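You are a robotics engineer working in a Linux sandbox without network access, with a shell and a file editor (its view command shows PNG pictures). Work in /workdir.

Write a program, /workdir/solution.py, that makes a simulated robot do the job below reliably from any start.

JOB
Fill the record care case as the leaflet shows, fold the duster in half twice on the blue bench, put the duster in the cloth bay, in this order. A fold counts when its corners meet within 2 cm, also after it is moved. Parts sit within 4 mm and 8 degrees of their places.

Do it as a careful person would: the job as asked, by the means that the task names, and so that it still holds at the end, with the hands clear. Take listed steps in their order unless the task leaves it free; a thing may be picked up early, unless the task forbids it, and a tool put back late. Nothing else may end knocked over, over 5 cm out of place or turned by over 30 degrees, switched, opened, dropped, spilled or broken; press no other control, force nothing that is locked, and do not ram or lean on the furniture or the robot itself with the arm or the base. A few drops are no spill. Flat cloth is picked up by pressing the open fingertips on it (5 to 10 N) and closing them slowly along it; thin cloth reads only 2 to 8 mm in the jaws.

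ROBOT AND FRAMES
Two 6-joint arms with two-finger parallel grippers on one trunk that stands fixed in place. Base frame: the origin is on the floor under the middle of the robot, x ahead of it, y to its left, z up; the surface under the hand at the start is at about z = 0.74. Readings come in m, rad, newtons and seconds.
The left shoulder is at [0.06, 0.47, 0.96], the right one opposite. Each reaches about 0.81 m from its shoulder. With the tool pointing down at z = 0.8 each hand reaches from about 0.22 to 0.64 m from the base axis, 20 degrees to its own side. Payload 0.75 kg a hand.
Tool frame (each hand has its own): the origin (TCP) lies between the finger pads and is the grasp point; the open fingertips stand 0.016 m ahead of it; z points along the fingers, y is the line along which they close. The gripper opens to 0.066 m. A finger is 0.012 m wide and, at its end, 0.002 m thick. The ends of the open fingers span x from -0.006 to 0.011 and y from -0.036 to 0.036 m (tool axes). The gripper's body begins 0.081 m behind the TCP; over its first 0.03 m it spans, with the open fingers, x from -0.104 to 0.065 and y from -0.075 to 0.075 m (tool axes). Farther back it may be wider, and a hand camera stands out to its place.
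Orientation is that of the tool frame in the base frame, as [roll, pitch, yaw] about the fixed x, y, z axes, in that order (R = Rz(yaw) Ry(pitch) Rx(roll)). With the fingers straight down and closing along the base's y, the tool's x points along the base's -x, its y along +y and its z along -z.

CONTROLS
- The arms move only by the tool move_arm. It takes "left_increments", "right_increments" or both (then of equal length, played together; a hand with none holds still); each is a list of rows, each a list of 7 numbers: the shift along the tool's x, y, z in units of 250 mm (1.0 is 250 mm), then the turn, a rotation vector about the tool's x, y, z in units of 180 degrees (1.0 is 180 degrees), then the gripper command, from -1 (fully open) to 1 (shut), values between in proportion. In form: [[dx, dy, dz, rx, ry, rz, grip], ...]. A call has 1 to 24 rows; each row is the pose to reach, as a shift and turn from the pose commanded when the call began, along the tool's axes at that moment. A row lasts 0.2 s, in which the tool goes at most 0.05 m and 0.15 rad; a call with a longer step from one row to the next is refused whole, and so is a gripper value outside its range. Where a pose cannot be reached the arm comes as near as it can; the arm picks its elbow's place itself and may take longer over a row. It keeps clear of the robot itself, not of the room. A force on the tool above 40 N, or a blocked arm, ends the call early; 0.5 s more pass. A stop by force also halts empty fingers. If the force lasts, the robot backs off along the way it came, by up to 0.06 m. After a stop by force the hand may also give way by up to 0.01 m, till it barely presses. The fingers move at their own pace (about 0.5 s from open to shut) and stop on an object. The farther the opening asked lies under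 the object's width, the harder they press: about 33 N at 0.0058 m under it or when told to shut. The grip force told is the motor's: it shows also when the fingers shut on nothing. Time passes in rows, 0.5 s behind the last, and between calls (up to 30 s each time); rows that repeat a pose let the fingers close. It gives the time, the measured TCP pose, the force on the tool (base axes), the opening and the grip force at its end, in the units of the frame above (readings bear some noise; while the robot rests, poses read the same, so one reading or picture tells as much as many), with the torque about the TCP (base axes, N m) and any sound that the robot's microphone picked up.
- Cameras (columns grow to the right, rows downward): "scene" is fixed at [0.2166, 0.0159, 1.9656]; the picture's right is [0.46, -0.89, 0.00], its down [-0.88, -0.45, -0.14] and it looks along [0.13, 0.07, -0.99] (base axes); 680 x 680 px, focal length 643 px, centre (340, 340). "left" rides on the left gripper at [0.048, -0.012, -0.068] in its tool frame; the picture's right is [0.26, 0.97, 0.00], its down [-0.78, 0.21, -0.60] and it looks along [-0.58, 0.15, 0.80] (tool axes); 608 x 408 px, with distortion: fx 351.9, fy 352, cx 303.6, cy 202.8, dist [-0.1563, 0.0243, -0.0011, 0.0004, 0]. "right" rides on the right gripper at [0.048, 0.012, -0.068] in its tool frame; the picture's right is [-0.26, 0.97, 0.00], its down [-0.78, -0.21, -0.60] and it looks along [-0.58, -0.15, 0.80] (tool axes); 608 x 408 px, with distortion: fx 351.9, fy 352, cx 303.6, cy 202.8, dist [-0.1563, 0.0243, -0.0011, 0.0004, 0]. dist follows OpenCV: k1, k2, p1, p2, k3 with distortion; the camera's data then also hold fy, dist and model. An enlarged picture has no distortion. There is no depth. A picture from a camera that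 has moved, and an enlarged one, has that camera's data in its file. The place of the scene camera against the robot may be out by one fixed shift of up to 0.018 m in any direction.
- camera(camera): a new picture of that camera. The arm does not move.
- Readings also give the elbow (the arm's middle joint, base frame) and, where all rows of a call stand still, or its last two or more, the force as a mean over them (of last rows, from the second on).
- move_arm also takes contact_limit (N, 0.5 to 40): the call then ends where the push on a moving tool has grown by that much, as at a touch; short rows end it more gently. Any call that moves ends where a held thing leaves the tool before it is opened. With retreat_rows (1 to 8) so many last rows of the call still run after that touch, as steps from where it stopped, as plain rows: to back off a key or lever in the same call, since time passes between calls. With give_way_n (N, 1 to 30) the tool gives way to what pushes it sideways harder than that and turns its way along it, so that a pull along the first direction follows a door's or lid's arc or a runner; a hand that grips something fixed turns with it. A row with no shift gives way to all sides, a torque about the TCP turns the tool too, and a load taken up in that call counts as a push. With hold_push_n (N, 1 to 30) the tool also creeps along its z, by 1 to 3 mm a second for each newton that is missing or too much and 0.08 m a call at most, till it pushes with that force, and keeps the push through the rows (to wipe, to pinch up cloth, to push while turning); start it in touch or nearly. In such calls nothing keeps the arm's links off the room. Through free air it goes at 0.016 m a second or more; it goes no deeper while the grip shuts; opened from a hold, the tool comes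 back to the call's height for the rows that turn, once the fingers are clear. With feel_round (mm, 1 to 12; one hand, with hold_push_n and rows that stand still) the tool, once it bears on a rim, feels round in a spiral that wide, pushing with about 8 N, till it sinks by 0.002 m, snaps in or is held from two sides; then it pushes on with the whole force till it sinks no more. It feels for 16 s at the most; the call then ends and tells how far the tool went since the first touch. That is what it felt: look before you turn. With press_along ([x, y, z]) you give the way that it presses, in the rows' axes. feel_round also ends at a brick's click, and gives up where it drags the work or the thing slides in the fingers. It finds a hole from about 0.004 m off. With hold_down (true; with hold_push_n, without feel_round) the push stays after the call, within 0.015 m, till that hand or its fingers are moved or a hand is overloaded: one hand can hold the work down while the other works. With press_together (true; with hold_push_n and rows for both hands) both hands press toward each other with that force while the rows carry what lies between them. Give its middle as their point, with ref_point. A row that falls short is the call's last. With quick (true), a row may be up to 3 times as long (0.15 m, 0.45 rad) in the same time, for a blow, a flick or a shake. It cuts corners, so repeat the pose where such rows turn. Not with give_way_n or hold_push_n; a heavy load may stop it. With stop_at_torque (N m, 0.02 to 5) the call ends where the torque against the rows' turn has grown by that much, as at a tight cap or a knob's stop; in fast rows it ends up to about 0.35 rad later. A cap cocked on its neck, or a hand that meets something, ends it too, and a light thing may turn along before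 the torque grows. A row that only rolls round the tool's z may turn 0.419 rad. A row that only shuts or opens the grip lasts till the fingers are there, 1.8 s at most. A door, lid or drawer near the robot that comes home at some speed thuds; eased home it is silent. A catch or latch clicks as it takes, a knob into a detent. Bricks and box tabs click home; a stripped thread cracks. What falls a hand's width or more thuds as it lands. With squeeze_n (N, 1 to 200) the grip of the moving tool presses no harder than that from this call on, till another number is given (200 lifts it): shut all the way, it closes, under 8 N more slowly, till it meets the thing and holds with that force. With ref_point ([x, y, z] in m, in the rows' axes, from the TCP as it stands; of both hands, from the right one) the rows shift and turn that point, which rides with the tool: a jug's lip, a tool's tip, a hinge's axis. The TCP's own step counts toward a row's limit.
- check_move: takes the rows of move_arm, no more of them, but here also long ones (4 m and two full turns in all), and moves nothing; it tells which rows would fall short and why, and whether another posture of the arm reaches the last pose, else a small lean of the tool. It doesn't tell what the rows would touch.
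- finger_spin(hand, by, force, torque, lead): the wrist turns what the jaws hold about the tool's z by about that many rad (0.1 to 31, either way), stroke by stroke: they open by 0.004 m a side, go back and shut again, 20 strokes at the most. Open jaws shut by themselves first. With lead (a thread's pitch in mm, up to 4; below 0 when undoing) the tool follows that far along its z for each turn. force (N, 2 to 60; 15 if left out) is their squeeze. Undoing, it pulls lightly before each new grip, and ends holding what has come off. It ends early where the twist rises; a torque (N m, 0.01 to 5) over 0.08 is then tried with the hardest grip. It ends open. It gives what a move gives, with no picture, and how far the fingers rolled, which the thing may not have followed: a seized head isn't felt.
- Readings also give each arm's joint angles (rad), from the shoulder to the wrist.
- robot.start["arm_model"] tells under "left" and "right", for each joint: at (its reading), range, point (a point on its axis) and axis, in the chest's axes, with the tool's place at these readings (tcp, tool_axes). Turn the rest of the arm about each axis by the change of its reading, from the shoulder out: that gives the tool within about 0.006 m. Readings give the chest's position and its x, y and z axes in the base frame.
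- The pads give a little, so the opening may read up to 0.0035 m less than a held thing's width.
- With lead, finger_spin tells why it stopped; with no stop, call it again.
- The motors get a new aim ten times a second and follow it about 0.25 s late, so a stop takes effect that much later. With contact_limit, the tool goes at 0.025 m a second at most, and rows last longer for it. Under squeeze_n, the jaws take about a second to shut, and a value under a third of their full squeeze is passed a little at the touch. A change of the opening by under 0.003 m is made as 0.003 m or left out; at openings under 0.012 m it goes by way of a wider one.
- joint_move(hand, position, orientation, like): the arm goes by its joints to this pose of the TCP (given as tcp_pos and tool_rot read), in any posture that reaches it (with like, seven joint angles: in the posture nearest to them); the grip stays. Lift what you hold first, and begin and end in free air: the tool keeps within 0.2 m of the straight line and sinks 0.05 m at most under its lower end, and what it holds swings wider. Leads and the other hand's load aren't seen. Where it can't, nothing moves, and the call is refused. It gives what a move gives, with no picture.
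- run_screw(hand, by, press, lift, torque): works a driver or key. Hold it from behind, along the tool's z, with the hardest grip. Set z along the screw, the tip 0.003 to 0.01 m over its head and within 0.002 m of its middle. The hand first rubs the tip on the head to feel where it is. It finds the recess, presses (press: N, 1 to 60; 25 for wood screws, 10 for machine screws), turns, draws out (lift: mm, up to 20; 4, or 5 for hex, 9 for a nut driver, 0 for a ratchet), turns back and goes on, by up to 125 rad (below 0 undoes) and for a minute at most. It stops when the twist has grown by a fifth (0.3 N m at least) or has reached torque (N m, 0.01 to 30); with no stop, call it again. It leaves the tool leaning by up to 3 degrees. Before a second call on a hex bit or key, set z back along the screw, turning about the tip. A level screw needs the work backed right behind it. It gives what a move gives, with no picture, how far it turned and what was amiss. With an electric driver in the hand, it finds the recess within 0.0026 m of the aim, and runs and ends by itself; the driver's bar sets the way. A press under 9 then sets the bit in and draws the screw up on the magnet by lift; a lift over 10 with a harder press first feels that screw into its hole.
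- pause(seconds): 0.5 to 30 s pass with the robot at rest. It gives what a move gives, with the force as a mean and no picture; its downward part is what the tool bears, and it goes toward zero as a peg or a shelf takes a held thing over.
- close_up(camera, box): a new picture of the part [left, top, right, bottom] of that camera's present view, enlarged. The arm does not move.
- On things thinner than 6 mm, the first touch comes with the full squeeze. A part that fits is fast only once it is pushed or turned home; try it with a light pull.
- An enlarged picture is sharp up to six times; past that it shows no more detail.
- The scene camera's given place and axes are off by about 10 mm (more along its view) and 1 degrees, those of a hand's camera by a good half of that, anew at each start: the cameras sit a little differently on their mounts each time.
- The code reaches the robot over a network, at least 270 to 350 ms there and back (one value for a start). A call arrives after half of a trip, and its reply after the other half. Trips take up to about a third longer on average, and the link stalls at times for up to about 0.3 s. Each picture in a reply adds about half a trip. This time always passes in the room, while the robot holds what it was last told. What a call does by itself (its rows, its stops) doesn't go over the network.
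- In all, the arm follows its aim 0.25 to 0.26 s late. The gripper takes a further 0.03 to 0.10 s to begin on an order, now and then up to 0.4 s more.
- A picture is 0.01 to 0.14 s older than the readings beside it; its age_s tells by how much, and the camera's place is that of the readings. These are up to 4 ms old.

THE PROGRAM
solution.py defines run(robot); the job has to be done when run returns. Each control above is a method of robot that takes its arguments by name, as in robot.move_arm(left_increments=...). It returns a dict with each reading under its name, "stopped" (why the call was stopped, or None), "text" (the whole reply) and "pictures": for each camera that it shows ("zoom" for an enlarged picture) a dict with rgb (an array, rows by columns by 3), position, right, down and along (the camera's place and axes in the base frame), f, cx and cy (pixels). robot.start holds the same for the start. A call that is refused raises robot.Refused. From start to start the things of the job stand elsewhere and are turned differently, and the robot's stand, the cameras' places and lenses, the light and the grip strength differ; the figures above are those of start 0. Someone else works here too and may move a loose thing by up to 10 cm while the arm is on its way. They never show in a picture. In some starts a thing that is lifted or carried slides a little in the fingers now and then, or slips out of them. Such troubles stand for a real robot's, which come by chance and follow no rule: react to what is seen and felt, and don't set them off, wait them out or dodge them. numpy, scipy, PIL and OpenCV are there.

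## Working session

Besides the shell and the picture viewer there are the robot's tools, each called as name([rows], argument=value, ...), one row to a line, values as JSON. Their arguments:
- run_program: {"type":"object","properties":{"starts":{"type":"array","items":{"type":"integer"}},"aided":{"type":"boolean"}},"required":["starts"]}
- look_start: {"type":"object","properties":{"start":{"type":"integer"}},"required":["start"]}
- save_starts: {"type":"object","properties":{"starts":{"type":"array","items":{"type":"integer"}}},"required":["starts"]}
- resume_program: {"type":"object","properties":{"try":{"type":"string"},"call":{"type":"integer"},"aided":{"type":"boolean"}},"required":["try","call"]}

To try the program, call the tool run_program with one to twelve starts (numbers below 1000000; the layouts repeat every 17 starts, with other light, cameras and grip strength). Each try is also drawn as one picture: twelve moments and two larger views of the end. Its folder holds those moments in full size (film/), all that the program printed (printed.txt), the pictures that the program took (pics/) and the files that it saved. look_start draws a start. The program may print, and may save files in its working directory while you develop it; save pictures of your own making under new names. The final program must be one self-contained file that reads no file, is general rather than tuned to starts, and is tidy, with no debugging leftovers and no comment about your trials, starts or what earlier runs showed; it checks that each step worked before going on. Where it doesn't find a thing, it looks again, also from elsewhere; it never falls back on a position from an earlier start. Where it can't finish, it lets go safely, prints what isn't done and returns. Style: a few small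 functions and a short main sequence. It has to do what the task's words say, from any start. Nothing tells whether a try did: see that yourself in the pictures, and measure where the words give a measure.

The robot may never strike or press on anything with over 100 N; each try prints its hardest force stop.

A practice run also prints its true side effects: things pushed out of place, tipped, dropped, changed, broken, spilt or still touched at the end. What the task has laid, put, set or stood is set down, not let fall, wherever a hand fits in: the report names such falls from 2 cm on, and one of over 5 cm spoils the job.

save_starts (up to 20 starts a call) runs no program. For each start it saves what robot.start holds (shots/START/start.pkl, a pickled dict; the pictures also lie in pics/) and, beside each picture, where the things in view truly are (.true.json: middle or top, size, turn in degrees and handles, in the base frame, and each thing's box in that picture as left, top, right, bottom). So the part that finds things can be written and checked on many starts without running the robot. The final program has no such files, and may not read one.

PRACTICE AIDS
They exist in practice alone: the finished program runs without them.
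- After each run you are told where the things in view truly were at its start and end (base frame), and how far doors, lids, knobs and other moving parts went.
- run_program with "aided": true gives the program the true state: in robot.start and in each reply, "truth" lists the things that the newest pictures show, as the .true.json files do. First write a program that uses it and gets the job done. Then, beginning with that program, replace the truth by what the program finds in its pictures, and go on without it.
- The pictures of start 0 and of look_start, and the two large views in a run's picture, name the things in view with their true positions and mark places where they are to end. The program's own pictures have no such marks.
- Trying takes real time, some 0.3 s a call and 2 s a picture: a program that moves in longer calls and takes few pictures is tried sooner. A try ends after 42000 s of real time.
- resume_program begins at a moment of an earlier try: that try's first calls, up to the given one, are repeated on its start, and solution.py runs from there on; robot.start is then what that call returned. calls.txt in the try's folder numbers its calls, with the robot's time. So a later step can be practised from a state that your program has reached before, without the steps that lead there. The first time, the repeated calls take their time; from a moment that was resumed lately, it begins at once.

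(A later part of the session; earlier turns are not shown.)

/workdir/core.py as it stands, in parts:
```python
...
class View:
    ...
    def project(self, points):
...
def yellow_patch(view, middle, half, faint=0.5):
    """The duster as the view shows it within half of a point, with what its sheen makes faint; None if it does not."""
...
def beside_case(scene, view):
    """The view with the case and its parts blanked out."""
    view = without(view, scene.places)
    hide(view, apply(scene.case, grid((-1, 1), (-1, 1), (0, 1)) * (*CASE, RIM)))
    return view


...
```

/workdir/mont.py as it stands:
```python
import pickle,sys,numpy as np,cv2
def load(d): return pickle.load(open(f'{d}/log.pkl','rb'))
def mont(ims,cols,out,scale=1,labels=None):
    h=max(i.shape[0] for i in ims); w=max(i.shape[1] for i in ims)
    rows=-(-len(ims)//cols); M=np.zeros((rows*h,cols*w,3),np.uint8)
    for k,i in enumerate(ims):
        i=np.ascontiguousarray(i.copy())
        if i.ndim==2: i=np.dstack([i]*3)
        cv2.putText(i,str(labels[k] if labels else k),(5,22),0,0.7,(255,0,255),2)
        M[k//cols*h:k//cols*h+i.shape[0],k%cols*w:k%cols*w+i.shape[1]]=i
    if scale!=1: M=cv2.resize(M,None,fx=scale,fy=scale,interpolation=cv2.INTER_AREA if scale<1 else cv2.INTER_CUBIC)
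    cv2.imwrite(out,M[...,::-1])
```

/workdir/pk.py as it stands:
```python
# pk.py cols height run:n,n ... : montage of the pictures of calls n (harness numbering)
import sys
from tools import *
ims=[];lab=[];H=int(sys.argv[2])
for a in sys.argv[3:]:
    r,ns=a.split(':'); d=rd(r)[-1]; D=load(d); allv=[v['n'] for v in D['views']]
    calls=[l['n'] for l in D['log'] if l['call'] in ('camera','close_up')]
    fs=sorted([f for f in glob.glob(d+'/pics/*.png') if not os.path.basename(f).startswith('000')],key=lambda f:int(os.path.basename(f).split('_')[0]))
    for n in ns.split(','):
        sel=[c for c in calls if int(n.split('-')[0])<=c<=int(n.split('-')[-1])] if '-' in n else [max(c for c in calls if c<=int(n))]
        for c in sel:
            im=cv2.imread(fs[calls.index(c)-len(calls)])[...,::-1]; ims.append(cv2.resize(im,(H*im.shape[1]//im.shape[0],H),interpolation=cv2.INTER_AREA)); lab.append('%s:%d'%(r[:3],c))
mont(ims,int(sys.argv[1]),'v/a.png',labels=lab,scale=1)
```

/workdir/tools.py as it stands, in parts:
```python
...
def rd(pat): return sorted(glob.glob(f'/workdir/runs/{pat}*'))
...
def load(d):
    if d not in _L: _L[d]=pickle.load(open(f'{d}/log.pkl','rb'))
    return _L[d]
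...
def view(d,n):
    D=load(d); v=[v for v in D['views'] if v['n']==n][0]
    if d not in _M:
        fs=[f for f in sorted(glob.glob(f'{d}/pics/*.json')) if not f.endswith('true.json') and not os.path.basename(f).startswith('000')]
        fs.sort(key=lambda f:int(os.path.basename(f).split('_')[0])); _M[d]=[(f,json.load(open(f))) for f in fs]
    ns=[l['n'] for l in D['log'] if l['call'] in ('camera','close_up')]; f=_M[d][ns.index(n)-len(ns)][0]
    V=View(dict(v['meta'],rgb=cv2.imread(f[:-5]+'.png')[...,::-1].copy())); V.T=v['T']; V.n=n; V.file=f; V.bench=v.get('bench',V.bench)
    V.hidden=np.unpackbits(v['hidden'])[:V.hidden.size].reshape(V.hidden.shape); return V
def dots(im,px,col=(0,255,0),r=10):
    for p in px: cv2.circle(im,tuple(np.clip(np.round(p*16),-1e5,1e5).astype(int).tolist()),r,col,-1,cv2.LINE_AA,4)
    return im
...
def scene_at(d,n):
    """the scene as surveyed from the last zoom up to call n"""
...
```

```bash
cd /workdir; cat tools.py; cat dev.py | head -120; cat src/20_vision.py
```

```text
import pickle,glob,json,cv2,numpy as np,os
from mont import mont
from core import *
np.set_printoptions(precision=4,suppress=True,linewidth=200)
def rd(pat): return sorted(glob.glob(f'/workdir/runs/{pat}*'))
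_L={}
def load(d):
    if d not in _L: _L[d]=pickle.load(open(f'{d}/log.pkl','rb'))
    return _L[d]
_M={}
def view(d,n):
    D=load(d); v=[v for v in D['views'] if v['n']==n][0]
    if d not in _M:
        fs=[f for f in sorted(glob.glob(f'{d}/pics/*.json')) if not f.endswith('true.json') and not os.path.basename(f).startswith('000')]
        fs.sort(key=lambda f:int(os.path.basename(f).split('_')[0])); _M[d]=[(f,json.load(open(f))) for f in fs]
    ns=[l['n'] for l in D['log'] if l['call'] in ('camera','close_up')]; f=_M[d][ns.index(n)-len(ns)][0]
    V=View(dict(v['meta'],rgb=cv2.imread(f[:-5]+'.png')[...,::-1].copy())); V.T=v['T']; V.n=n; V.file=f; V.bench=v.get('bench',V.bench)
    V.hidden=np.unpackbits(v['hidden'])[:V.hidden.size].reshape(V.hidden.shape); return V
def dots(im,px,col=(0,255,0),r=10):
    for p in px: cv2.circle(im,tuple(np.clip(np.round(p*16),-1e5,1e5).astype(int).tolist()),r,col,-1,cv2.LINE_AA,4)
    return im
def overlay(v,edges,T,im=None,col=(0,255,0),r=10):
    im=np.ascontiguousarray(v.rgb.copy()) if im is None else im
    cs,_=cv2.findContours(v.hidden,0,1); cv2.drawContours(im,cs,-1,(255,0,0),1)
    return dots(im,edge_pixels(v,edges,T)[1],col,r)
class _R:
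    def __init__(s,D): s.start=D['start']
def arms_of(d):
    D=load(d); src=load(rd(D['keep']['resumed'])[0]) if 'resumed' in D['keep'] else D
    r=_R(src); r.start={**src['start'],**D['start']}; A=[Arm(r,s) for s in ('left','right')]
    for a in A: a.errors=D['keep'].get(a.side,np.zeros(18))
    return A
def skeleton(a,q):
    """told-frame points with radii"""
    T=a.shoulder@forward(q); up=a.shoulder@pose(turn=(0,0,q[0]))@pose(turn=(0,q[1]+CRANK,0))@pose((0,0,UPPER)); wr=apply(T,(0,0,-HAND))
    link=np.vstack([np.linspace(up[:3,3],wr,12),np.linspace(wr,apply(T,(0,0,-0.11)),5)])
    box=np.vstack([grid(np.linspace(-0.105,-0.04,4),np.linspace(-0.04,0.04,4),(-0.085,-0.13)),grid(np.linspace(-0.03,0.034,3),np.linspace(-0.075,0.075,7),(-0.065,-0.1)),grid([0.067],(-0.025,0.025),(-0.066,-0.1))])
    return np.vstack([link,apply(T,box)]),np.r_[np.full(len(link),0.035),np.zeros(len(box))]
def apart(L,qL,R,qR):
    (a,ra),(b,rb)=skeleton(L,qL),skeleton(R,qR); return (np.linalg.norm(a[:,None]-b,axis=-1)-ra[:,None]-rb).min()

def scene_at(d,n):
    """the scene as surveyed from the last zoom up to call n"""
    D=load(d); S=Scene.__new__(Scene); S.case=D['keep']['case']; S.places={}; S.failed=[]; S.whole=view(d,D['views'][0]['n'])
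    if 'places' in D['keep']:
        k=max(k for k in D['keep']['places'] if k<=n); S.case,pl=D['keep']['places'][k]; S.places={p:pl[p.name] for p in PARTS if p.name in pl}; V=view(d,k)
    else:
        V=view(d,[v['n'] for v in D['views'] if v['n']<=n and v['meta']['f']>700][-1]); S.leaflet=None; S.find_leaflet(V); S.find_parts(V,PARTS)
    S.find_leaflet(V); S.find_bare(V); return S,V

# ======== development harness (not part of the final program)
import pickle, time, traceback, sys
LOG=[]; NOTE=open('notes.txt','w')
np.set_printoptions(precision=4,suppress=True,linewidth=200)
CLOCK=[0.0,0]
def note(*a): print('[%d %.0f]'%(CLOCK[1],CLOCK[0]),*a,file=NOTE,flush=True)
class Spy:
    def __init__(s,robot): s._r=robot; s.start=robot.start; s.Refused=robot.Refused; s.truth=robot.start.get('truth')
    def __getattr__(s,name):
        f=getattr(s._r,name)
        def call(**kw):
            r=f(**kw); CLOCK[1]+=1; CLOCK[0]=r.get('clock',CLOCK[0]); s.last=r
            if r.get('truth'): s.truth=list({t['name']:t for t in (s.truth or [])+r['truth']}.values())
            LOG.append(dict(n=CLOCK[1],call=name,kw=kw,r={k:v for k,v in r.items() if k!='pictures'}))
            extra=[l for l in r['text'].split('\n') if not l.startswith(('clock','left_','right_','chest','taken')) and 'joints allow' not in l and 'times; it' not in l and 'stops so far' not in l]
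            if r['stopped'] or extra: note('REPLY',name,*([r['stopped']] if r['stopped'] else extra))
            return r
        return call
VIEWS=[]
_vi=View.__init__
def _vinit(s,pic):
    _vi(s,pic); s.n=CLOCK[1]; VIEWS.append(s); s.meta={k:v for k,v in pic.items() if k!='rgb'}
    if len(VIEWS)>22: o=VIEWS[-20]; o.rgb=o.smooth=None; o.hidden=np.packbits(o.hidden); o.packed=True
View.__init__=_vinit
KEEP={}
def thing(robot,name): return [t for t in robot.truth if t['name']==name][0]
def harness(main):
    def run(robot):
        t0=time.process_time(); spy=Spy(robot)
        try: main(spy)
        except Exception: note(traceback.format_exc()); print(traceback.format_exc().splitlines()[-1][:150])
        finally:
            note('cpu',time.process_time()-t0)
            pickle.dump(dict(log=LOG,keep=KEEP,start={k:v for k,v in robot.start.items() if k!='pictures'},views=[dict(n=v.n,T=v.T,bench=v.bench,meta=v.meta,hidden=v.hidden if getattr(v,'packed',0) else np.packbits(v.hidden)) for v in VIEWS]),open('log.pkl','wb'))
    return run
import os, hashlib
def setup(robot,sides=('left','right')):
    """park, find the case, calibrate (cached between dev runs)"""
    arms={s:Arm(robot,s) for s in ('left','right')}
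    for a in arms.values(): a.jump(a.parking())
    S=Scene(robot); KEEP['case']=S.case; note('case',S.case[:3,3],heading(S.case))
    for s in sides:
        a=arms[s]; calibrate(a,S.case); KEEP[s+'_bench']=a.bench
        note(s,np.degrees(a.errors[:6]),a.errors[6:9]*1000,np.degrees(a.errors[9:12]),a.errors[12:15]*1000,np.degrees(a.errors[15:])); KEEP[s]=a.errors
    return S,arms['left'],arms['right']
def room(robot,S):
    """true base frame -> room frame"""
    c=thing(robot,'cloth bay'); return S.case@inv(flat(*c['top'][:2],BENCH,np.radians(c['yaw']+90))@pose((0,-0.084,0)))
def resumed(robot,pat):
    """arms and scene of an earlier try"""
    import glob
    D=pickle.load(open(sorted(glob.glob('/workdir/runs/%s*'%pat))[0]+'/log.pkl','rb')); now=robot.start
    robot.start={**D['start'],**now}; arms=[Arm(robot,s) for s in ('left','right')]
    for a in arms: a.bench=KEEP[a.side+'_bench']=D['keep'].get(a.side+'_bench'); a.errors=KEEP[a.side]=D['keep'].get(a.side,np.zeros(18)); a.grip=0 if now[a.side+'_gripper_force']>5 else min(a.opening,OPEN)
    S=Scene.__new__(Scene); S.robot=robot; S.places={}; S.failed=[]; S.case=KEEP['case']=D['keep']['case']; v=D['views'][0]
    S.whole=View(dict(v['meta'],rgb=np.zeros((680,680,3),np.uint8))); VIEWS.pop(); S.whole.T=v['T']; KEEP['resumed']=pat; S.edge=S.case[0,3]-0.148
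    for a in arms:
        last=[l for l in D['log'] if l['r'].get('clock')==now['clock']]
        a.aim=a.shoulder@forward(a.lead(a.q,0))
    return S,*arms

# ---------------------------------------------------------------- pictures

class View:
    """A picture with its lens and its camera's pose: as told, and as corrected (T)."""

    def __init__(self, picture):
        self.rgb = picture["rgb"]
        self.smooth = cv2.GaussianBlur(self.rgb.astype(np.float32), (0, 0), 0.8)
        self.focal = np.array([picture["f"], picture.get("fy", picture["f"])])
        self.centre = np.array([picture["cx"], picture["cy"]]) - 0.5
        self.dist = np.array(picture.get("dist", np.zeros(5)), float)
        axes = np.column_stack([picture[k] for k in ("right", "down", "along")])
        self.told = self.T = pose(picture["position"], Rotation.from_matrix(axes).as_rotvec())
        self.hidden = np.zeros(self.rgb.shape[:2], np.uint8)
        sample = self.smooth[::8, ::8].reshape(-1, 3) + 8
        blue = sample[:, 2] / sample[:, 0]
        self.bench = np.median(sample[blue >= np.quantile(blue, 0.7)], axis=0)  # the bluest large thing in a wide view

    def project(self, points):
        d = (points - self.T[:3, 3]) @ self.T[:3, :3]
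        depth = np.maximum(d[..., 2], 1e-3)
        x, y = d[..., 0] / depth, d[..., 1] / depth
        k1, k2, p1, p2, k3 = self.dist
        r2 = np.minimum(x * x + y * y, 2.0)
        gain = 1 + r2 * (k1 + r2 * (k2 + r2 * k3))
        bent = [x * gain + 2 * p1 * x * y + p2 * (r2 + 2 * x * x), y * gain + 2 * p2 * x * y + p1 * (r2 + 2 * y * y)]
        return np.stack(bent, -1) * self.focal + self.centre

    def shows(self, pixels, margin=3):
        height, width = self.hidden.shape
        u, v = np.moveaxis(np.clip(pixels, 0, (width - 1, height - 1)).astype(int), -1, 0)
        return (u >= margin) & (u < width - margin) & (v >= margin) & (v < height - margin) & (self.hidden[v, u] == 0)

    def colours(self, pixels):
        """Colours at a table of pixels (rows x columns x 2)."""
        return cv2.remap(self.smooth, pixels.astype(np.float32), None, cv2.INTER_LINEAR, borderMode=cv2.BORDER_REPLICATE)

    def tints(self, pixels):
        """Those colours against that of the bench, as PAINTS has them."""
        return np.log((self.colours(pixels) + 8) / self.bench) @ np.array([[3, 0, 1], [-3, -3, 1], [0, 3, 1]]) / 3

    def top_view(self, xs, ys, z):
        """The picture as a map of the plane at height z, and where it is known."""
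        pixels = self.project(lift(grid(xs, ys), z)).reshape(len(xs), len(ys), 2)
        return self.colours(pixels), self.shows(pixels)


def edge_pixels(view, edges, T):
    """Those edge points of a model at T that the view can see, with their pixels and normals there."""
    points, tangents = edges(apply(inv(T), view.T[:3, 3]))
    pixels = view.project(apply(T, points))
    along = unit(view.project(apply(T, points + 1e-4 * tangents)) - pixels)
    seen = view.shows(pixels)
    return points[seen], pixels[seen], along[seen] @ [[0, -1], [1, 0]]


def find_edges(view, pixels, normals, span, signed):
    """Offset and strength of the sharpest step in colour (signed: rise in red) along each normal."""
    steps = np.arange(-span - 1, span + 1.01, 0.5)
    line = pixels[:, None] + steps[:, None] * normals[:, None]
    side = (normals @ [[0, 1], [-1, 0]])[:, None]
    profile = sum(view.colours(line + k * side) for k in (-1, 0, 1)) / 3
    rise = profile[:, 2:] - profile[:, :-2]
    rise = rise[..., 0] if signed else np.linalg.norm(rise, axis=-1) / 1.5
    peak = (rise[:, 1:-1] >= rise[:, :-2]) & (rise[:, 1:-1] >= rise[:, 2:])
    merit = peak * np.sqrt(np.maximum(rise[:, 1:-1], 0)) * np.exp(-0.7 * (steps[2:-2] / span) ** 2)
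    best = merit.argmax(1)
    a, b, c = (rise[np.arange(len(best)), best + k] for k in range(3))
    offset = steps[best + 2] + 0.25 * np.clip((a - c) / np.minimum(a - 2 * b + c, -1e-6), -1, 1)
    return offset, np.where(merit.max(1) > 0, b, 0)


def align(view, edges, T, sigma, spans, signed=False):
    """Move a model from T, about as far as sigma allows, till its edges lie on those of the picture.

    Gives the pose, the share of its edges that were found there, and the pose's information matrix.
    """
    start, prior, share, information = T, np.diag(1 / np.square(sigma)), 0.0, np.zeros((6, 6))
    for span in spans:
        points, pixels, normals = edge_pixels(view, edges, T)
        if len(points) < 25:
            return T, 0.0, information
        offset, strength = find_edges(view, pixels, normals, span, signed)
        moved = [view.project(apply(T @ pose(d[:3], d[3:]), points)) for d in 1e-6 * np.eye(6)]
        J = ((np.array(moved) - pixels) * normals).sum(-1).T / 1e-6
        drift, step = twist(inv(start) @ T), np.zeros(6)
        for scale in span / np.array([1.5, 2.5, 4, 4]):
            weight = np.clip((strength - 1.5) / 6, 0, 1) / (1 + ((offset - J @ step) / scale) ** 2) / scale ** 2
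            information = J.T @ (weight[:, None] * J) / 4
            step = np.linalg.solve(information + prior, J.T @ (weight * offset) / 4 - prior @ drift)
        T = T @ pose(step[:3], step[3:])
        share = np.mean((np.abs(offset - J @ step) < span / 2) & (strength > 3))
    return T, share, information


# ---------------------------------------------------------------- the case

FLOOR, FOAM, RIM = 0.006, 0.018, 0.030
DEPTH = FOAM - FLOOR
CASE = np.array([0.1025, 0.185])
TRAY = (0.0, -0.098), (0.0965, 0.081), 0.0
BAY = (0.0, 0.084), (0.0965, 0.095), 0.0
POCKETS = {  # middle, half size and radius, in the order of the leaflet
    "bubble level": ((0.0, -0.158), (0, 0), 0.015),
    "single adapter": ((0.0, -0.109), (0, 0), 0.020),
    "record weight": ((0.0, -0.049), (0, 0), 0.026),
    "spare stylus pod": ((-0.066, -0.154), (0.016, 0.016), 0.0),
    "record brush": ((-0.066, -0.070), (0.017, 0.047), 0.0),
    "stylus fluid bottle": ((0.066, -0.102), (0, 0), 0.013),
    "stylus brush": ((0.066, -0.154), (0, 0), 0.010),
    "wash bottle": ((0.066, -0.046), (0, 0), 0.018),
}


def within(shape, points):
    middle, core, radius = shape
    return -outside(core, radius, points[..., :2] - middle)


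def case_edges(eye):
    """The edges of the case that can be seen from eye, each directed with its lighter side to the left."""
    found = []

    def depth(shape, points, z):
        return within(shape, eye + (points - eye) * (z - eye[2]) / (points[:, 2:] - eye[2]))

    def add(points, lighter, seen):
        found.append((points[seen], lift(lighter[seen] @ [[0, -1], [1, 0]], 0)))

    for pocket in POCKETS.values():
        points, out = outline(pocket[1], pocket[2], 0.003)
        top, bottom = lift(points + pocket[0], FOAM), lift(points + pocket[0], FLOOR)
        add(top, -out, (depth(pocket, top, FLOOR) > 0.001) & (depth(TRAY, top, RIM) > 0.001))
        add(top, out, (depth(pocket, top, FLOOR) < -0.003) & (depth(TRAY, top, RIM) > 0.001))
        add(bottom, -out, (depth(pocket, bottom, FOAM) > 0.001) & (depth(TRAY, bottom, RIM) > 0.001))
    points, out = outline(CASE, 0, 0.006)
    add(lift(points, RIM), -out, ((eye[:2] - points) * out).sum(1) < -0.005)
    points, out = outline(TRAY[1], 0, 0.006)
    facing = ((eye[:2] - points - TRAY[0]) * out).sum(1)
    add(lift(points + TRAY[0], RIM), out, facing > 0.005)
    add(lift(points + TRAY[0], FOAM), out, facing < -0.005)
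    return tuple(np.vstack(part) for part in zip(*found))


def match_case(view, around, span, yaws):
    """Where a map of the case's light wood best matches the view, within span of a point."""
    cell, half = 0.004, 0.22
    ticks = np.arange(-span - half, span + half, cell)
    colours, known = view.top_view(around[0] + ticks, around[1] + ticks, BENCH + FOAM)
    wood = np.clip((colours[..., 0] - 0.75 * colours[..., 2]) / np.median(view.smooth[..., 1]), 0.25, 0.6)
    wood = np.where(known, wood - 0.4, 0).astype(np.float32)
    inner, best = np.arange(-half, half, cell), (-np.inf,)
    for yaw in yaws:
        points = apply(flat(0, 0, 0, -yaw), lift(grid(inner, inner), 0))
        light = (within(TRAY, points) < 0) | np.any([within(p, points) > 0.001 for p in POCKETS.values()], axis=0)
        edge = outside(CASE, 0, points)
        model = np.where(edge < 0, np.where(within(BAY, points) > 0.01, 0.3, 2.0 * light - 1), -1.0 * (edge < 0.012))
        scores = cv2.matchTemplate(wood, model.reshape(len(inner), -1).astype(np.float32), cv2.TM_CCORR)
        _, score, _, (column, row) = cv2.minMaxLoc(scores)
        if score > best[0]:
            best = score, flat(around[0] + ticks[row] + half, around[1] + ticks[column] + half, BENCH, yaw)
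    return best[1]


def fit_case(view, guess, sigma=(0.02, 0.02, 0.02, 0.05, 0.05, 0.1), spans=(12, 9, 6, 4, 2.5, 1.5, 1.5)):
    return align(view, case_edges, guess, sigma, spans, signed=True)
```

```bash
cd /workdir; python3 pk.py 2 680 145_start1704:117,142 && echo ok
```

```text
ok
```

View /workdir/v/a.png

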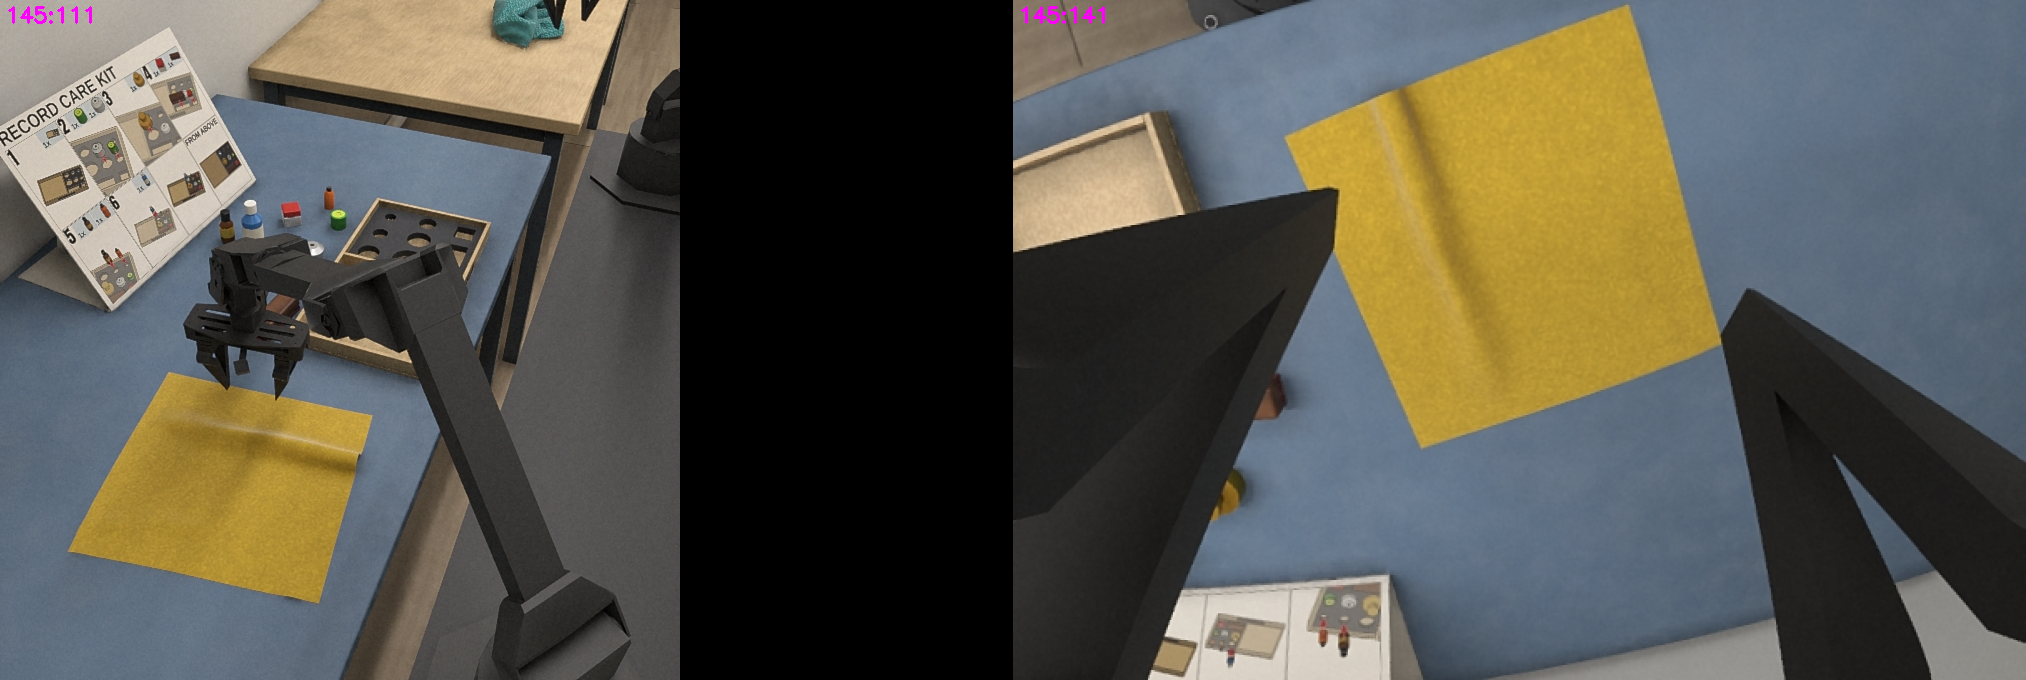

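```bash
cd /workdir; cat src/35_scene.py
```

```text
# ---------------------------------------------------------------- what stands where

SURE, LIKELY = 1.1, 0.85  # least match for a part to count as seen: anywhere, and where it is expected
UPRIGHT = np.cos(np.radians(8))


def hide(view, points, hidden=1):
    """Mark what lies in and just round these points' outline as not seen, or as seen."""
    pixels = np.clip(view.project(points.reshape(-1, 3)), -3000, 3000).astype(np.int32)
    hull = cv2.convexHull(pixels)
    cv2.fillConvexPoly(view.hidden, hull, hidden)
    cv2.polylines(view.hidden, [hull], True, hidden, 5 if hidden else 13)


def without(view, places):
    """A copy of the view in which these parts are blanked out."""
    other = copy(view)
    other.hidden = view.hidden.copy()
    for part, T in places.items():
        hide(other, apply(T, part.mesh))
    return other


def blue_map(view, xs, ys):
    """Where the view shows the bare bench, on a grid."""
    pixels = view.project(lift(grid(xs, ys), BENCH)).reshape(len(xs), len(ys), 2)
    return ((np.abs(view.tints(pixels)) < (0.08, 0.08, 0.4)).all(-1) & view.shows(pixels)).astype(np.uint8)


def bench_edge(view, case):
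    """How far ahead of the robot the bench begins."""
    xs = np.arange(0.1, 0.5, 0.002)
    blue = cv2.morphologyEx(blue_map(view, xs, case[1, 3] + np.arange(-0.2, 0.7, 0.004)), cv2.MORPH_OPEN, np.ones((7, 5)))
    return np.quantile(xs[blue.argmax(0)][blue.any(0)], 0.7)


class Scene:
    """The case, the parts and the leaflet, as the fixed camera shows them once it is levelled on the case."""

    def __init__(self, robot):
        self.robot, self.places, self.duster = robot, {}, None
        self.failed = []  # grasps that have come to nothing
        self.whole = View(robot.camera(camera="scene")["pictures"]["scene"])
        guess = match_case(self.whole, (0.45, -0.1), 0.45, np.radians(np.arange(-180, 180, 4)))
        view = self.zoom(guess[:3, 3], 0.23)
        seen, share, _ = fit_case(view, guess, sigma=(0.02, 0.02, 0.02, 0.02, 0.02, 0.1))
        if share < 0.6:
            raise Unfinished("the case was not found")
        self.case = flat(seen[0, 3], seen[1, 3], BENCH, heading(seen))
        self.whole.T = self.case @ inv(seen) @ view.T
        self.edge = bench_edge(self.whole, self.case)

    def zoom(self, point, half):
        """An enlarged picture of what lies within half of a point."""
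        size = np.array(self.whole.rgb.shape[1::-1])
        reach = min(half * self.whole.focal[0] / np.linalg.norm(point - self.whole.T[:3, 3]), size.min() / 2 - 2)
        middle = np.clip(self.whole.project(np.asarray(point)), reach, size - reach)
        box = np.r_[middle - reach, middle + reach].round().astype(int).tolist()
        view = View(self.robot.close_up(camera="scene", box=box)["pictures"]["zoom"])
        view.T = self.whole.T
        return view

    def pocket(self, part):
        return self.case @ flat(*POCKETS[part.name][0], FLOOR, np.pi / 2)

    def seated(self, part):
        if part not in self.places:
            return False
        off = inv(self.pocket(part)) @ self.places[part]
        return np.linalg.norm(off[:3, 3]) < 0.0035 and off[2, 2] > UPRIGHT and (part.round or np.cos(part.symmetry * heading(off)) > 0.85)

    def astray(self, part):
        """Whether it has toppled, or rests on the foam or on a wall of the case."""
        T = inv(self.case) @ self.places[part]
        free = max(outside(CASE, 0, T[:3, 3]), within(BAY, T[:3, 3])) > part.width / 2 - 0.003
        return not self.seated(part) and not (free and T[2, 2] > UPRIGHT)

    def find_case(self, view):
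        """Follow the case if it has been moved, with the parts in it."""
        planar, before = (0.01, 0.01, 1e-5, 1e-5, 1e-5, 0.05), self.case
        case, share, _ = fit_case(without(view, self.places), before, planar, (6, 4, 2.5, 1.5))
        if share < 0.6:
            guess = match_case(view, before[:2, 3], 0.16, heading(before) + np.radians(np.arange(-60, 61, 3)))
            case, share, _ = fit_case(view, guess, planar)
        if share < 0.4:
            raise Unfinished("the case was not found")
        self.case = case
        for part, T in self.places.items():
            if support(before, T[:3, 3]) > BENCH:
                self.places[part] = case @ inv(before) @ T

    def find_leaflet(self, view):
        """The outline of the leaflet on the bench: the largest patch of paper beyond the case."""
        cell, self.leaflet = 0.004, None
        xs, ys = np.arange(0.3, 1.0, cell), self.case[1, 3] + np.arange(-0.6, 0.6, cell)
        points = lift(grid(xs, ys), BENCH)
        pixels = view.project(points).reshape(len(xs), len(ys), 2)
        tints = view.tints(pixels)
        paper = (tints[..., 2] > 0.25) & (np.abs(tints[..., :2] - (0.2, -0.25)) < (0.1, 0.15)).all(-1) & view.shows(pixels)
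        paper &= (outside(CASE, 0.04, apply(inv(self.case), points)) > 0).reshape(paper.shape)
        paper = cv2.morphologyEx(paper.astype(np.uint8), cv2.MORPH_CLOSE, np.ones((3, 3)))
        cv2.drawContours(paper, cv2.findContours(paper, cv2.RETR_EXTERNAL, cv2.CHAIN_APPROX_NONE)[0], -1, 1, -1)
        paper = cv2.morphologyEx(paper, cv2.MORPH_OPEN, cv2.getStructuringElement(cv2.MORPH_ELLIPSE, (13, 13)))
        patches = cv2.findContours(paper, cv2.RETR_EXTERNAL, cv2.CHAIN_APPROX_NONE)[0]
        if patches:
            self.leaflet = ConvexHull(max(patches, key=cv2.contourArea)[:, 0, ::-1] * cell + (xs[0], ys[0])).equations

    def find_bare(self, view):
        """Spots with nothing but blue bench round them."""
        cell = 0.004
        xs, ys = np.arange(0.2, 0.75, cell), self.case[1, 3] + np.arange(-0.5, 0.5, cell)
        blue = cv2.erode(blue_map(view, xs, ys), np.ones((21, 21)), borderValue=0)
        self.bare = lift(grid(xs[::6], ys[::6]), BENCH)[blue[::6, ::6].ravel() > 0]

    def off_leaflet(self, points):
        return np.ones(len(points)) if self.leaflet is None else (lift(points[:, :2], 1) @ self.leaflet.T).max(1)

    def unblocked(self, view, part, T):
        """The view without the other parts that stand nearer to its camera than this one does at T."""
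        def far(place):
            return np.linalg.norm((place - view.T)[:2, 3])

        return without(view, {other: place for other, place in self.places.items() if other is not part and far(place) < far(T)})

    def find_part(self, view, part):
        """Its pose, looked for where it was, then upright elsewhere, then toppled; None if it is not seen."""
        others = {other: T for other, T in self.places.items() if other is not part}

        def free(points):
            gaps = [np.linalg.norm(points[:, :2] - apply(T, other.middle)[:2], axis=1) - 0.015 for other, T in others.items()]
            return np.min(gaps + [self.off_leaflet(points)], axis=0) > 0

        def fit(T, tilt=1e-5):
            sunk = T[2, 2] > 0.9 and within(TRAY, apply(inv(self.case), T[:3, 3])) > 0 and T[2, 3] < BENCH + FOAM - 0.003
            return fit_part(self.unblocked(view, part, T), part.sunk() if sunk else part, T, 0.001 if sunk else 0.006, tilt)

        if self.seated(part) and fit(self.places[part])[1] > LIKELY:
            return self.places[part]
        fits = [fit(self.places[part])] if part in self.places else []
        for upright, tilt in ((True, 1e-5), (False, 0.15)):
            if not any(match > SURE for _, match in fits):
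                fits += [fit(T, tilt) for T in search_part(view, part, self.case, free, upright)]
        T, match = max(fits, key=lambda pair: pair[1], default=(None, 0))
        expected = part in self.places and np.linalg.norm((T - self.places[part])[:3, 3]) < 0.008
        return T if match > (LIKELY if expected else SURE) else None

    def find_parts(self, view, parts):
        """Note where these parts are; gives those that the view does not show."""
        missing = []
        for part in parts:
            T = self.find_part(view, part)
            if T is None:
                missing.append(part)
            else:
                self.places[part] = T
        return missing

    def clearance(self, points, ignore=()):
        """The least distance from these points to the case's walls, the leaflet and the parts."""
        local = apply(inv(self.case), points)
        walls = np.max([outside(CASE, 0, local), within(TRAY, local), within(BAY, local), local[:, 2] - RIM], axis=0)
        gaps = [walls.min(), (self.off_leaflet(points) + 0.3 * local[:, 2]).min() - 0.008]
        return min(gaps + [part.distance(apply(inv(T), points)).min() for part, T in self.places.items() if part not in ignore])
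```

```bash
cd /workdir; ls runs/145_start1704/pics | head -50 | tr '\n' ' '; ls runs/145_start1704/pics/*.png | wc -l; cat > t49.py <<'E'
from tools import *
d=rd('145_start1704')[0]; D=load(d)
ns=[(l['n'],l['kw']) for l in D['log'] if l['call'] in ('camera','close_up')]
print(len(ns), ns[17:30])
print([(v['n'],round(v['meta']['f'])) for v in D['views']][17:30])
E
python3 t49.py
```

```text
000_left.json 000_left.png 000_right.json 000_right.png 000_scene.json 000_scene.png 003_scene.json 003_scene.png 004_zoom.json 004_zoom.png 008_left.json 008_left.png 011_left.json 011_left.png 013_left.json 013_left.png 016_left.json 016_left.png 018_left.json 018_left.png 021_left.json 021_left.png 023_left.json 023_left.png 026_left.json 026_left.png 033_right.json 033_right.png 037_right.json 037_right.png 040_right.json 040_right.png 043_right.json 043_right.png 047_right.json 047_right.png 050_right.json 050_right.png 053_right.json 053_right.png 057_right.json 057_right.png 062_zoom.json 062_zoom.png 063_scene.json 063_scene.png 067_left.json 067_left.png 075_scene.json 075_scene.png 86
83 [(43, {'camera': 'right'}), (47, {'camera': 'scene', 'box': [81, 35, 540, 494]}), (48, {'camera': 'scene'}), (51, {'camera': 'left'}), (57, {'camera': 'scene'}), (65, {'camera': 'scene', 'box': [133, 206, 510, 583]}), (66, {'camera': 'scene'}), (69, {'camera': 'left'}), (75, {'camera': 'scene'}), (83, {'camera': 'scene', 'box': [133, 206, 510, 583]}), (84, {'camera': 'scene'}), (87, {'camera': 'left'}), (93, {'camera': 'scene'})]
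[(43, 352), (47, 1156), (48, 780), (51, 352), (57, 780), (65, 1407), (66, 780), (69, 352), (75, 780), (83, 1407), (84, 780), (87, 352), (93, 780)]
```

```bash
cd /workdir; cat > t49.py <<'E'
from tools import *
d=rd('145_start1704')[0]; D=load(d)
S,V=scene_at(d,47)
ims=[]
for n in (48,57):
    v=view(d,n); v.T=S.whole.T; v.hidden[:]=0
    p=yellow_patch(beside_case(S,v),S.case[:3,3]+(0.1,0.3,0),0.55)
    print(v.bench,len(p.area))
    im=np.ascontiguousarray(v.rgb.copy()); dots(im,v.project(p.border),(255,0,0),8); ims.append(im)
mont(ims,2,'v/a.png',scale=1)
E
python3 t49.py
```

```text
[104.8876 119.6588 136.0661] 20538
[104.4116 118.8235 134.9807] 22013
```

View /workdir/v/a.png

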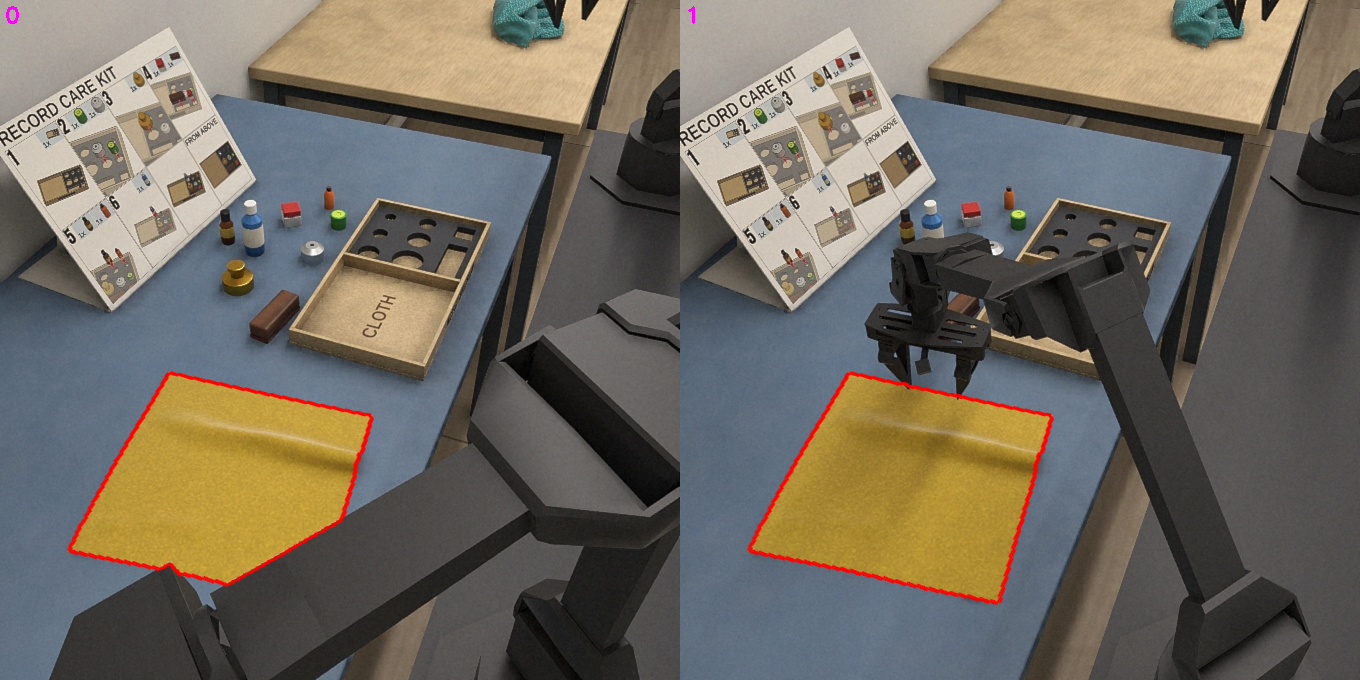

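```bash
cd /workdir
python3 pk.py 3 408 145_start1702:132-134,146-148,161-163 && echo ok; cat t47.py
```

```text
ok
from tools import *
import re,sys
out=[]
for d in sum([rd(p) for p in sys.argv[1:]],[]):
    if not os.path.exists(d+'/log.pkl'): continue
    t=open(d+'/notes.txt').read(); pr=re.findall(r"\[(\d+) \d+\] pressed \[\('r'.*'l'",t)
    if len(pr)<(1 if 'resumed' in load(d)['keep'] else 2): continue
    n=int(pr[-1] if 'resumed' in load(d)['keep'] else pr[1]); D=load(d); L,R=arms_of(d); case=D['keep']['case']
    after=re.search(r"\[%d \d+\] pressed.*?\[(\d+) \d+\] pinched \[\('r', ([\d.]+)\), \('l', ([\d.]+).*?TRUE released (\S+) d \[(.*?)\] top (\S+)"%n,t,re.S)
    if not after: continue
    rows=[]
    for l in D['log']:
        if n<=l['n']<int(after[1]) and l['call']=='move_arm':
            R.read(l['r']); L.read(l['r']); rows.append([np.r_[apply(inv(case),present_touch(a,1.57)[:3])*1000,a.opening*1000,a.force,a.T[2,1]] for a in (R,L)])
    rows=np.array(rows); ks=[k for k in D['keep']['corners'] if k<n]
    if not ks: continue
    c=apply(inv(case),D['keep']['corners'][max(ks)])*1000
    out.append((float(after[3]),'%s max %3d R %s L %s | Rin %.0f Rx %4.1f | L top %4.1f bot %4.1f Lx %4.1f %4.1f z %.1f roll %3.0f F %.0f %.0f %.0f'%(d.split('/')[-1].replace('start',''),max(map(int,after[5].split())),after[2],after[3],rows[0,0,1]-c[:,1].mean()+149.7,rows[0,0,0]-c[:,0].mean()-(c[[0,3],1].mean()-c[[1,2],1].mean())/2,c[:2,1].mean()-rows[0,1,1],c[2:,1].mean()-rows[0,1,1],rows[0,1,0]-c[:2,0].mean(),rows[0,1,0]-c[2:,0].mean(),rows[0,1,2],rows[0,1,7]*1000,rows[0,1,6],rows[len(rows)//2,1,6],rows[-1,1,6])))
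for o in sorted(out): print(o[1])
```

View /workdir/v/a.png

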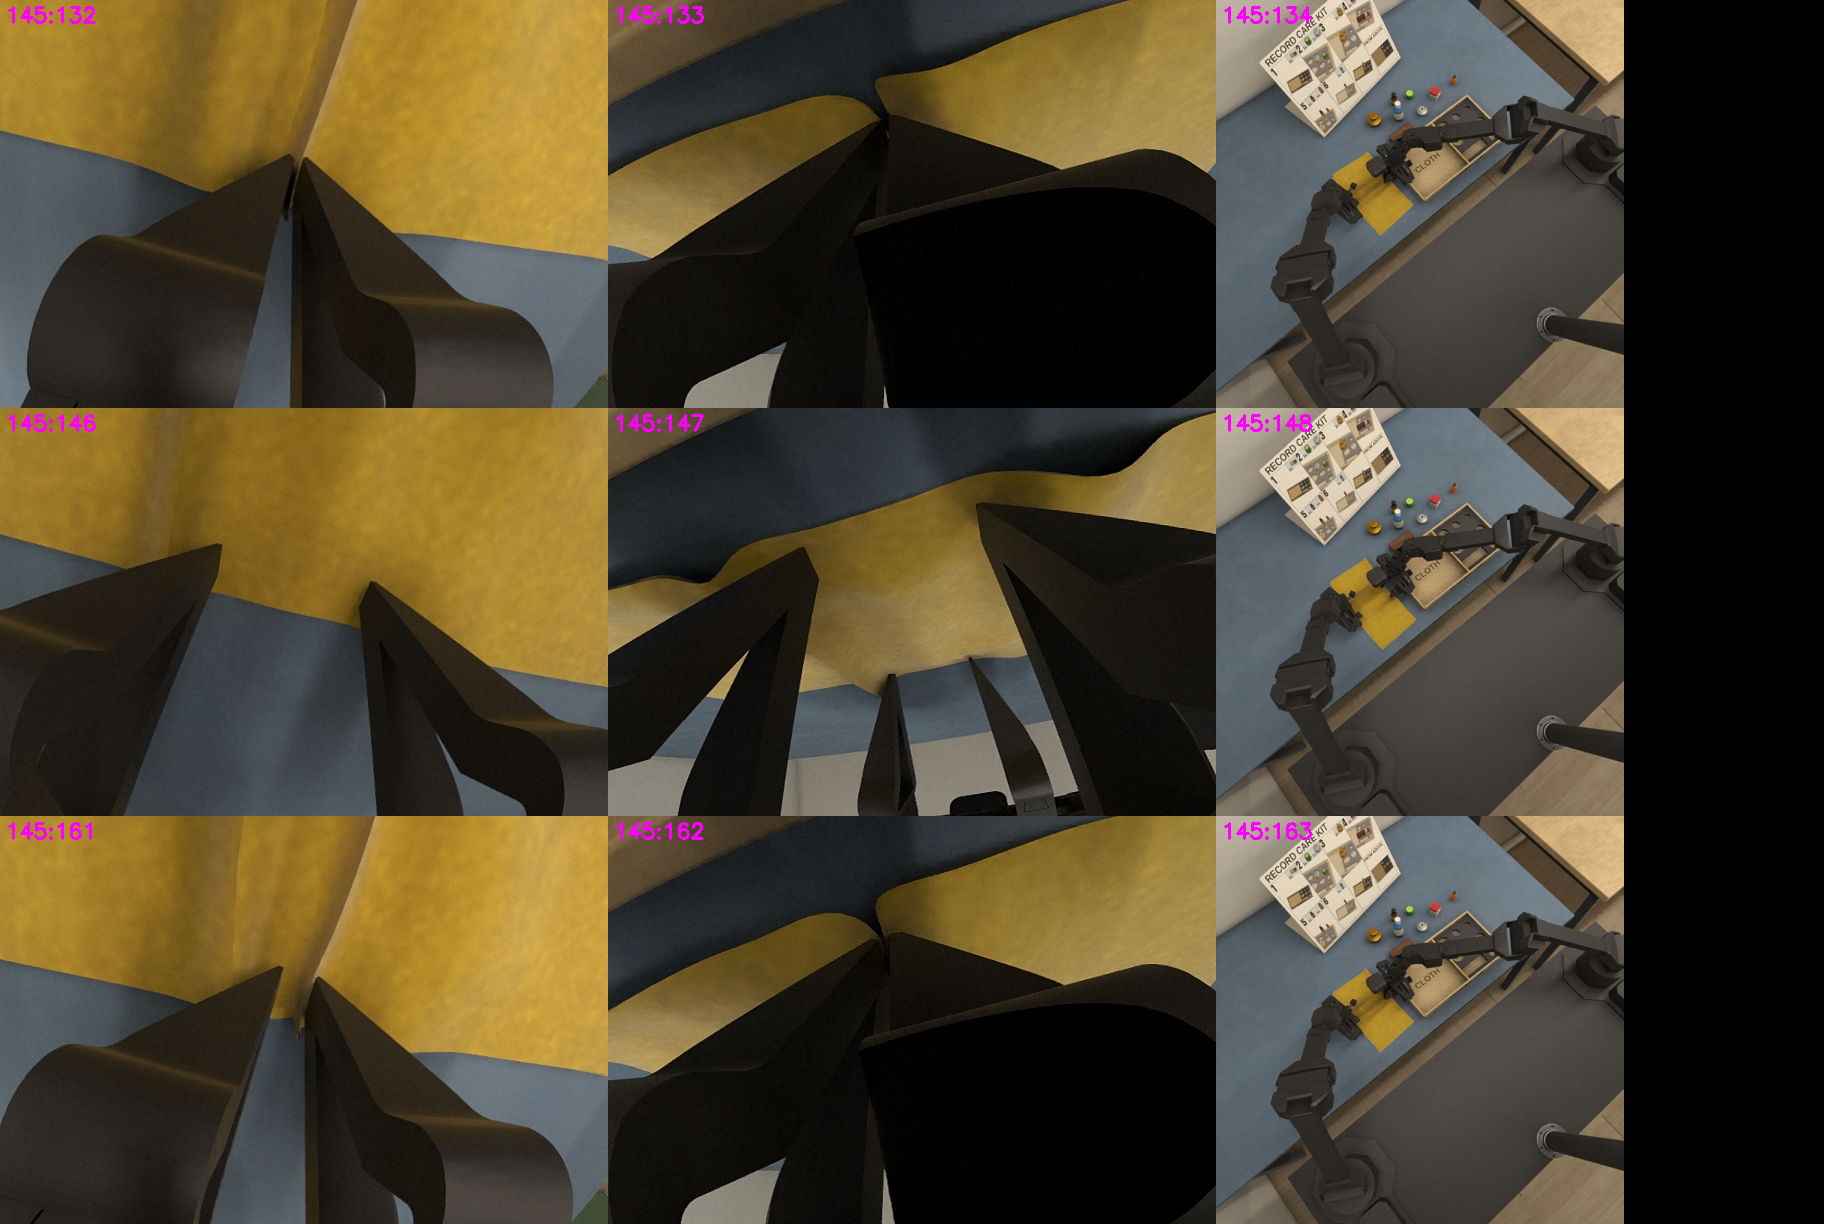

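```bash
cd /workdir; python3 t47.py 126 127 136 143 144 | sed -E 's/ z .*//' | awk '{print}' | cut -c1-110
```

```text
144_120 max 100 R 2.2 L 1.7 | Rin 19 Rx  0.7 | L top 11.3 bot 10.8 Lx  4.3  1.7
136_85 max  89 R 2.1 L 1.8 | Rin 13 Rx  0.4 | L top 11.4 bot  9.4 Lx  1.1  1.1
144_119 max 115 R 2.2 L 1.9 | Rin 18 Rx -1.5 | L top 11.1 bot 11.1 Lx  0.4 -1.1
144_124 max  94 R 1.9 L 1.9 | Rin 18 Rx  0.2 | L top 12.0 bot 10.0 Lx  1.8  4.3
144_117 max   7 R 1.5 L 2.3 | Rin 19 Rx -2.0 | L top  9.8 bot  9.8 Lx  1.8  0.8
136_86 max   5 R 2.2 L 2.4 | Rin 12 Rx  2.5 | L top 10.1 bot  8.1 Lx  1.8  0.3
144_118 max   8 R 2.3 L 2.5 | Rin 19 Rx -1.3 | L top 11.1 bot 10.1 Lx  4.1  3.6
126_60 max   9 R 3.6 L 2.6 | Rin 20 Rx  3.0 | L top 11.8 bot  9.3 Lx -0.5  2.0
136_81 max  18 R 1.8 L 2.6 | Rin 12 Rx  0.6 | L top  9.9 bot  9.4 Lx  2.3  3.3
143_105 max  50 R 2.4 L 2.6 | Rin 14 Rx -1.6 | L top 11.9 bot 11.9 Lx  1.5  1.0
143_112 max   8 R 2.2 L 2.6 | Rin 14 Rx -0.9 | L top 11.2 bot  9.7 Lx  2.4  1.4
136_82 max  55 R 1.8 L 2.7 | Rin 10 Rx  1.0 | L top 10.6 bot 10.1 Lx  1.8  0.8
143_110 max   9 R 2.3 L 2.7 | Rin 14 Rx -1.7 | L top 10.6 bot 10.6 Lx  2.3  1.8
143_107 max   6 R 1.8 L 2.8 | Rin 19 Rx -1.1 | L top 11.4 bot  9.4 Lx  1.5  3.0
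127_75 max  15 R 1.8 L 2.9 | Rin 17 Rx  3.6 | L top 11.1 bot  8.1 Lx -0.7  1.3
144_127 max   9 R 2.1 L 2.9 | Rin 19 Rx  0.5 | L top 11.0 bot  9.0 Lx  0.6  2.1
127_70 max   7 R 1.6 L 3.0 | Rin 17 Rx  1.4 | L top 10.9 bot  8.9 Lx  1.1  3.1
136_78 max  45 R 2.2 L 3.0 | Rin 11 Rx  4.2 | L top 11.5 bot 10.0 Lx  1.7  2.2
143_108 max   5 R 1.6 L 3.0 | Rin 19 Rx -1.9 | L top 11.5 bot 10.0 Lx  1.3  3.8
143_109 max   5 R 1.5 L 3.0 | Rin 20 Rx -0.4 | L top 11.6 bot  8.6 Lx  2.3  3.8
143_115 max   4 R 2.2 L 3.0 | Rin 20 Rx  0.8 | L top 10.5 bot  9.0 Lx  2.8  3.3
144_116 max   5 R 2.1 L 3.0 | Rin 19 Rx -1.0 | L top 12.3 bot  7.8 Lx -0.6  2.9
144_125 max   3 R 2.4 L 3.0 | Rin 18 Rx -2.1 | L top 10.7 bot  8.7 Lx  0.3  0.3
144_126 max  46 R 1.6 L 3.0 | Rin 14 Rx -3.3 | L top 12.8 bot 12.9 Lx  0.4  1.4
126_61 max  18 R 1.7 L 3.1 | Rin 18 Rx  1.7 | L top 10.1 bot  8.1 Lx -0.2 -0.2
127_67 max   8 R 1.7 L 3.1 | Rin 17 Rx  0.2 | L top 10.7 bot 11.2 Lx  0.9  1.4
127_74 max   3 R 2.2 L 3.1 | Rin 15 Rx  3.3 | L top 10.9 bot  8.4 Lx  0.6  1.5
144_122 max   4 R 1.6 L 3.2 | Rin 17 Rx -2.1 | L top 11.8 bot 11.3 Lx  2.6  3.1
126_64 max   3 R 2.2 L 3.3 | Rin 15 Rx -0.3 | L top 10.4 bot  9.4 Lx  0.3  0.3
143_113 max   8 R 1.6 L 3.3 | Rin 18 Rx -0.9 | L top 10.0 bot  8.4 Lx  3.4  4.4
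144_121 max  16 R 1.6 L 3.3 | Rin 19 Rx -2.9 | L top 10.9 bot  7.9 Lx -0.7  1.3
136_83 max  47 R 2.0 L 3.4 | Rin 9 Rx  0.7 | L top 11.5 bot 11.0 Lx  2.9  2.9
143_104 max   4 R 1.8 L 3.4 | Rin 21 Rx -1.7 | L top 12.3 bot 10.3 Lx -0.7  1.3
143_111 max   4 R 2.3 L 3.4 | Rin 17 Rx -1.2 | L top 11.3 bot  9.8 Lx  1.9  1.9
143_114 max   4 R 2.9 L 3.5 | Rin 18 Rx -1.5 | L top 11.7 bot 11.2 Lx  2.0  2.5
126_65 max   5 R 2.4 L 3.7 | Rin 12 Rx  1.8 | L top 10.9 bot 10.4 Lx  2.2  2.2
126_62 max   4 R 1.7 L 4.0 | Rin 18 Rx -1.1 | L top  9.9 bot  7.9 Lx  1.1  3.1
127_71 max   4 R 2.4 L 4.3 | Rin 17 Rx  2.1 | L top 11.2 bot 11.7 Lx  0.9  1.4
143_106 max   6 R 1.6 L 4.6 | Rin 18 Rx -2.4 | L top 12.0 bot  9.5 Lx  0.1  1.6
144_123 max   8 R 1.8 L 5.3 | Rin 18 Rx -2.0 | L top 10.7 bot 11.2 Lx -0.0  0.5
136_88 max 147 R 1.7 L 7.8 | Rin 10 Rx  0.5 | L top 11.6 bot 11.1 Lx  1.6  2.6
```

```bash
cd /workdir; python3 pk.py 3 408 145_start1714:108,131-132,145-146,181 && echo ok
```

```text
ok
```

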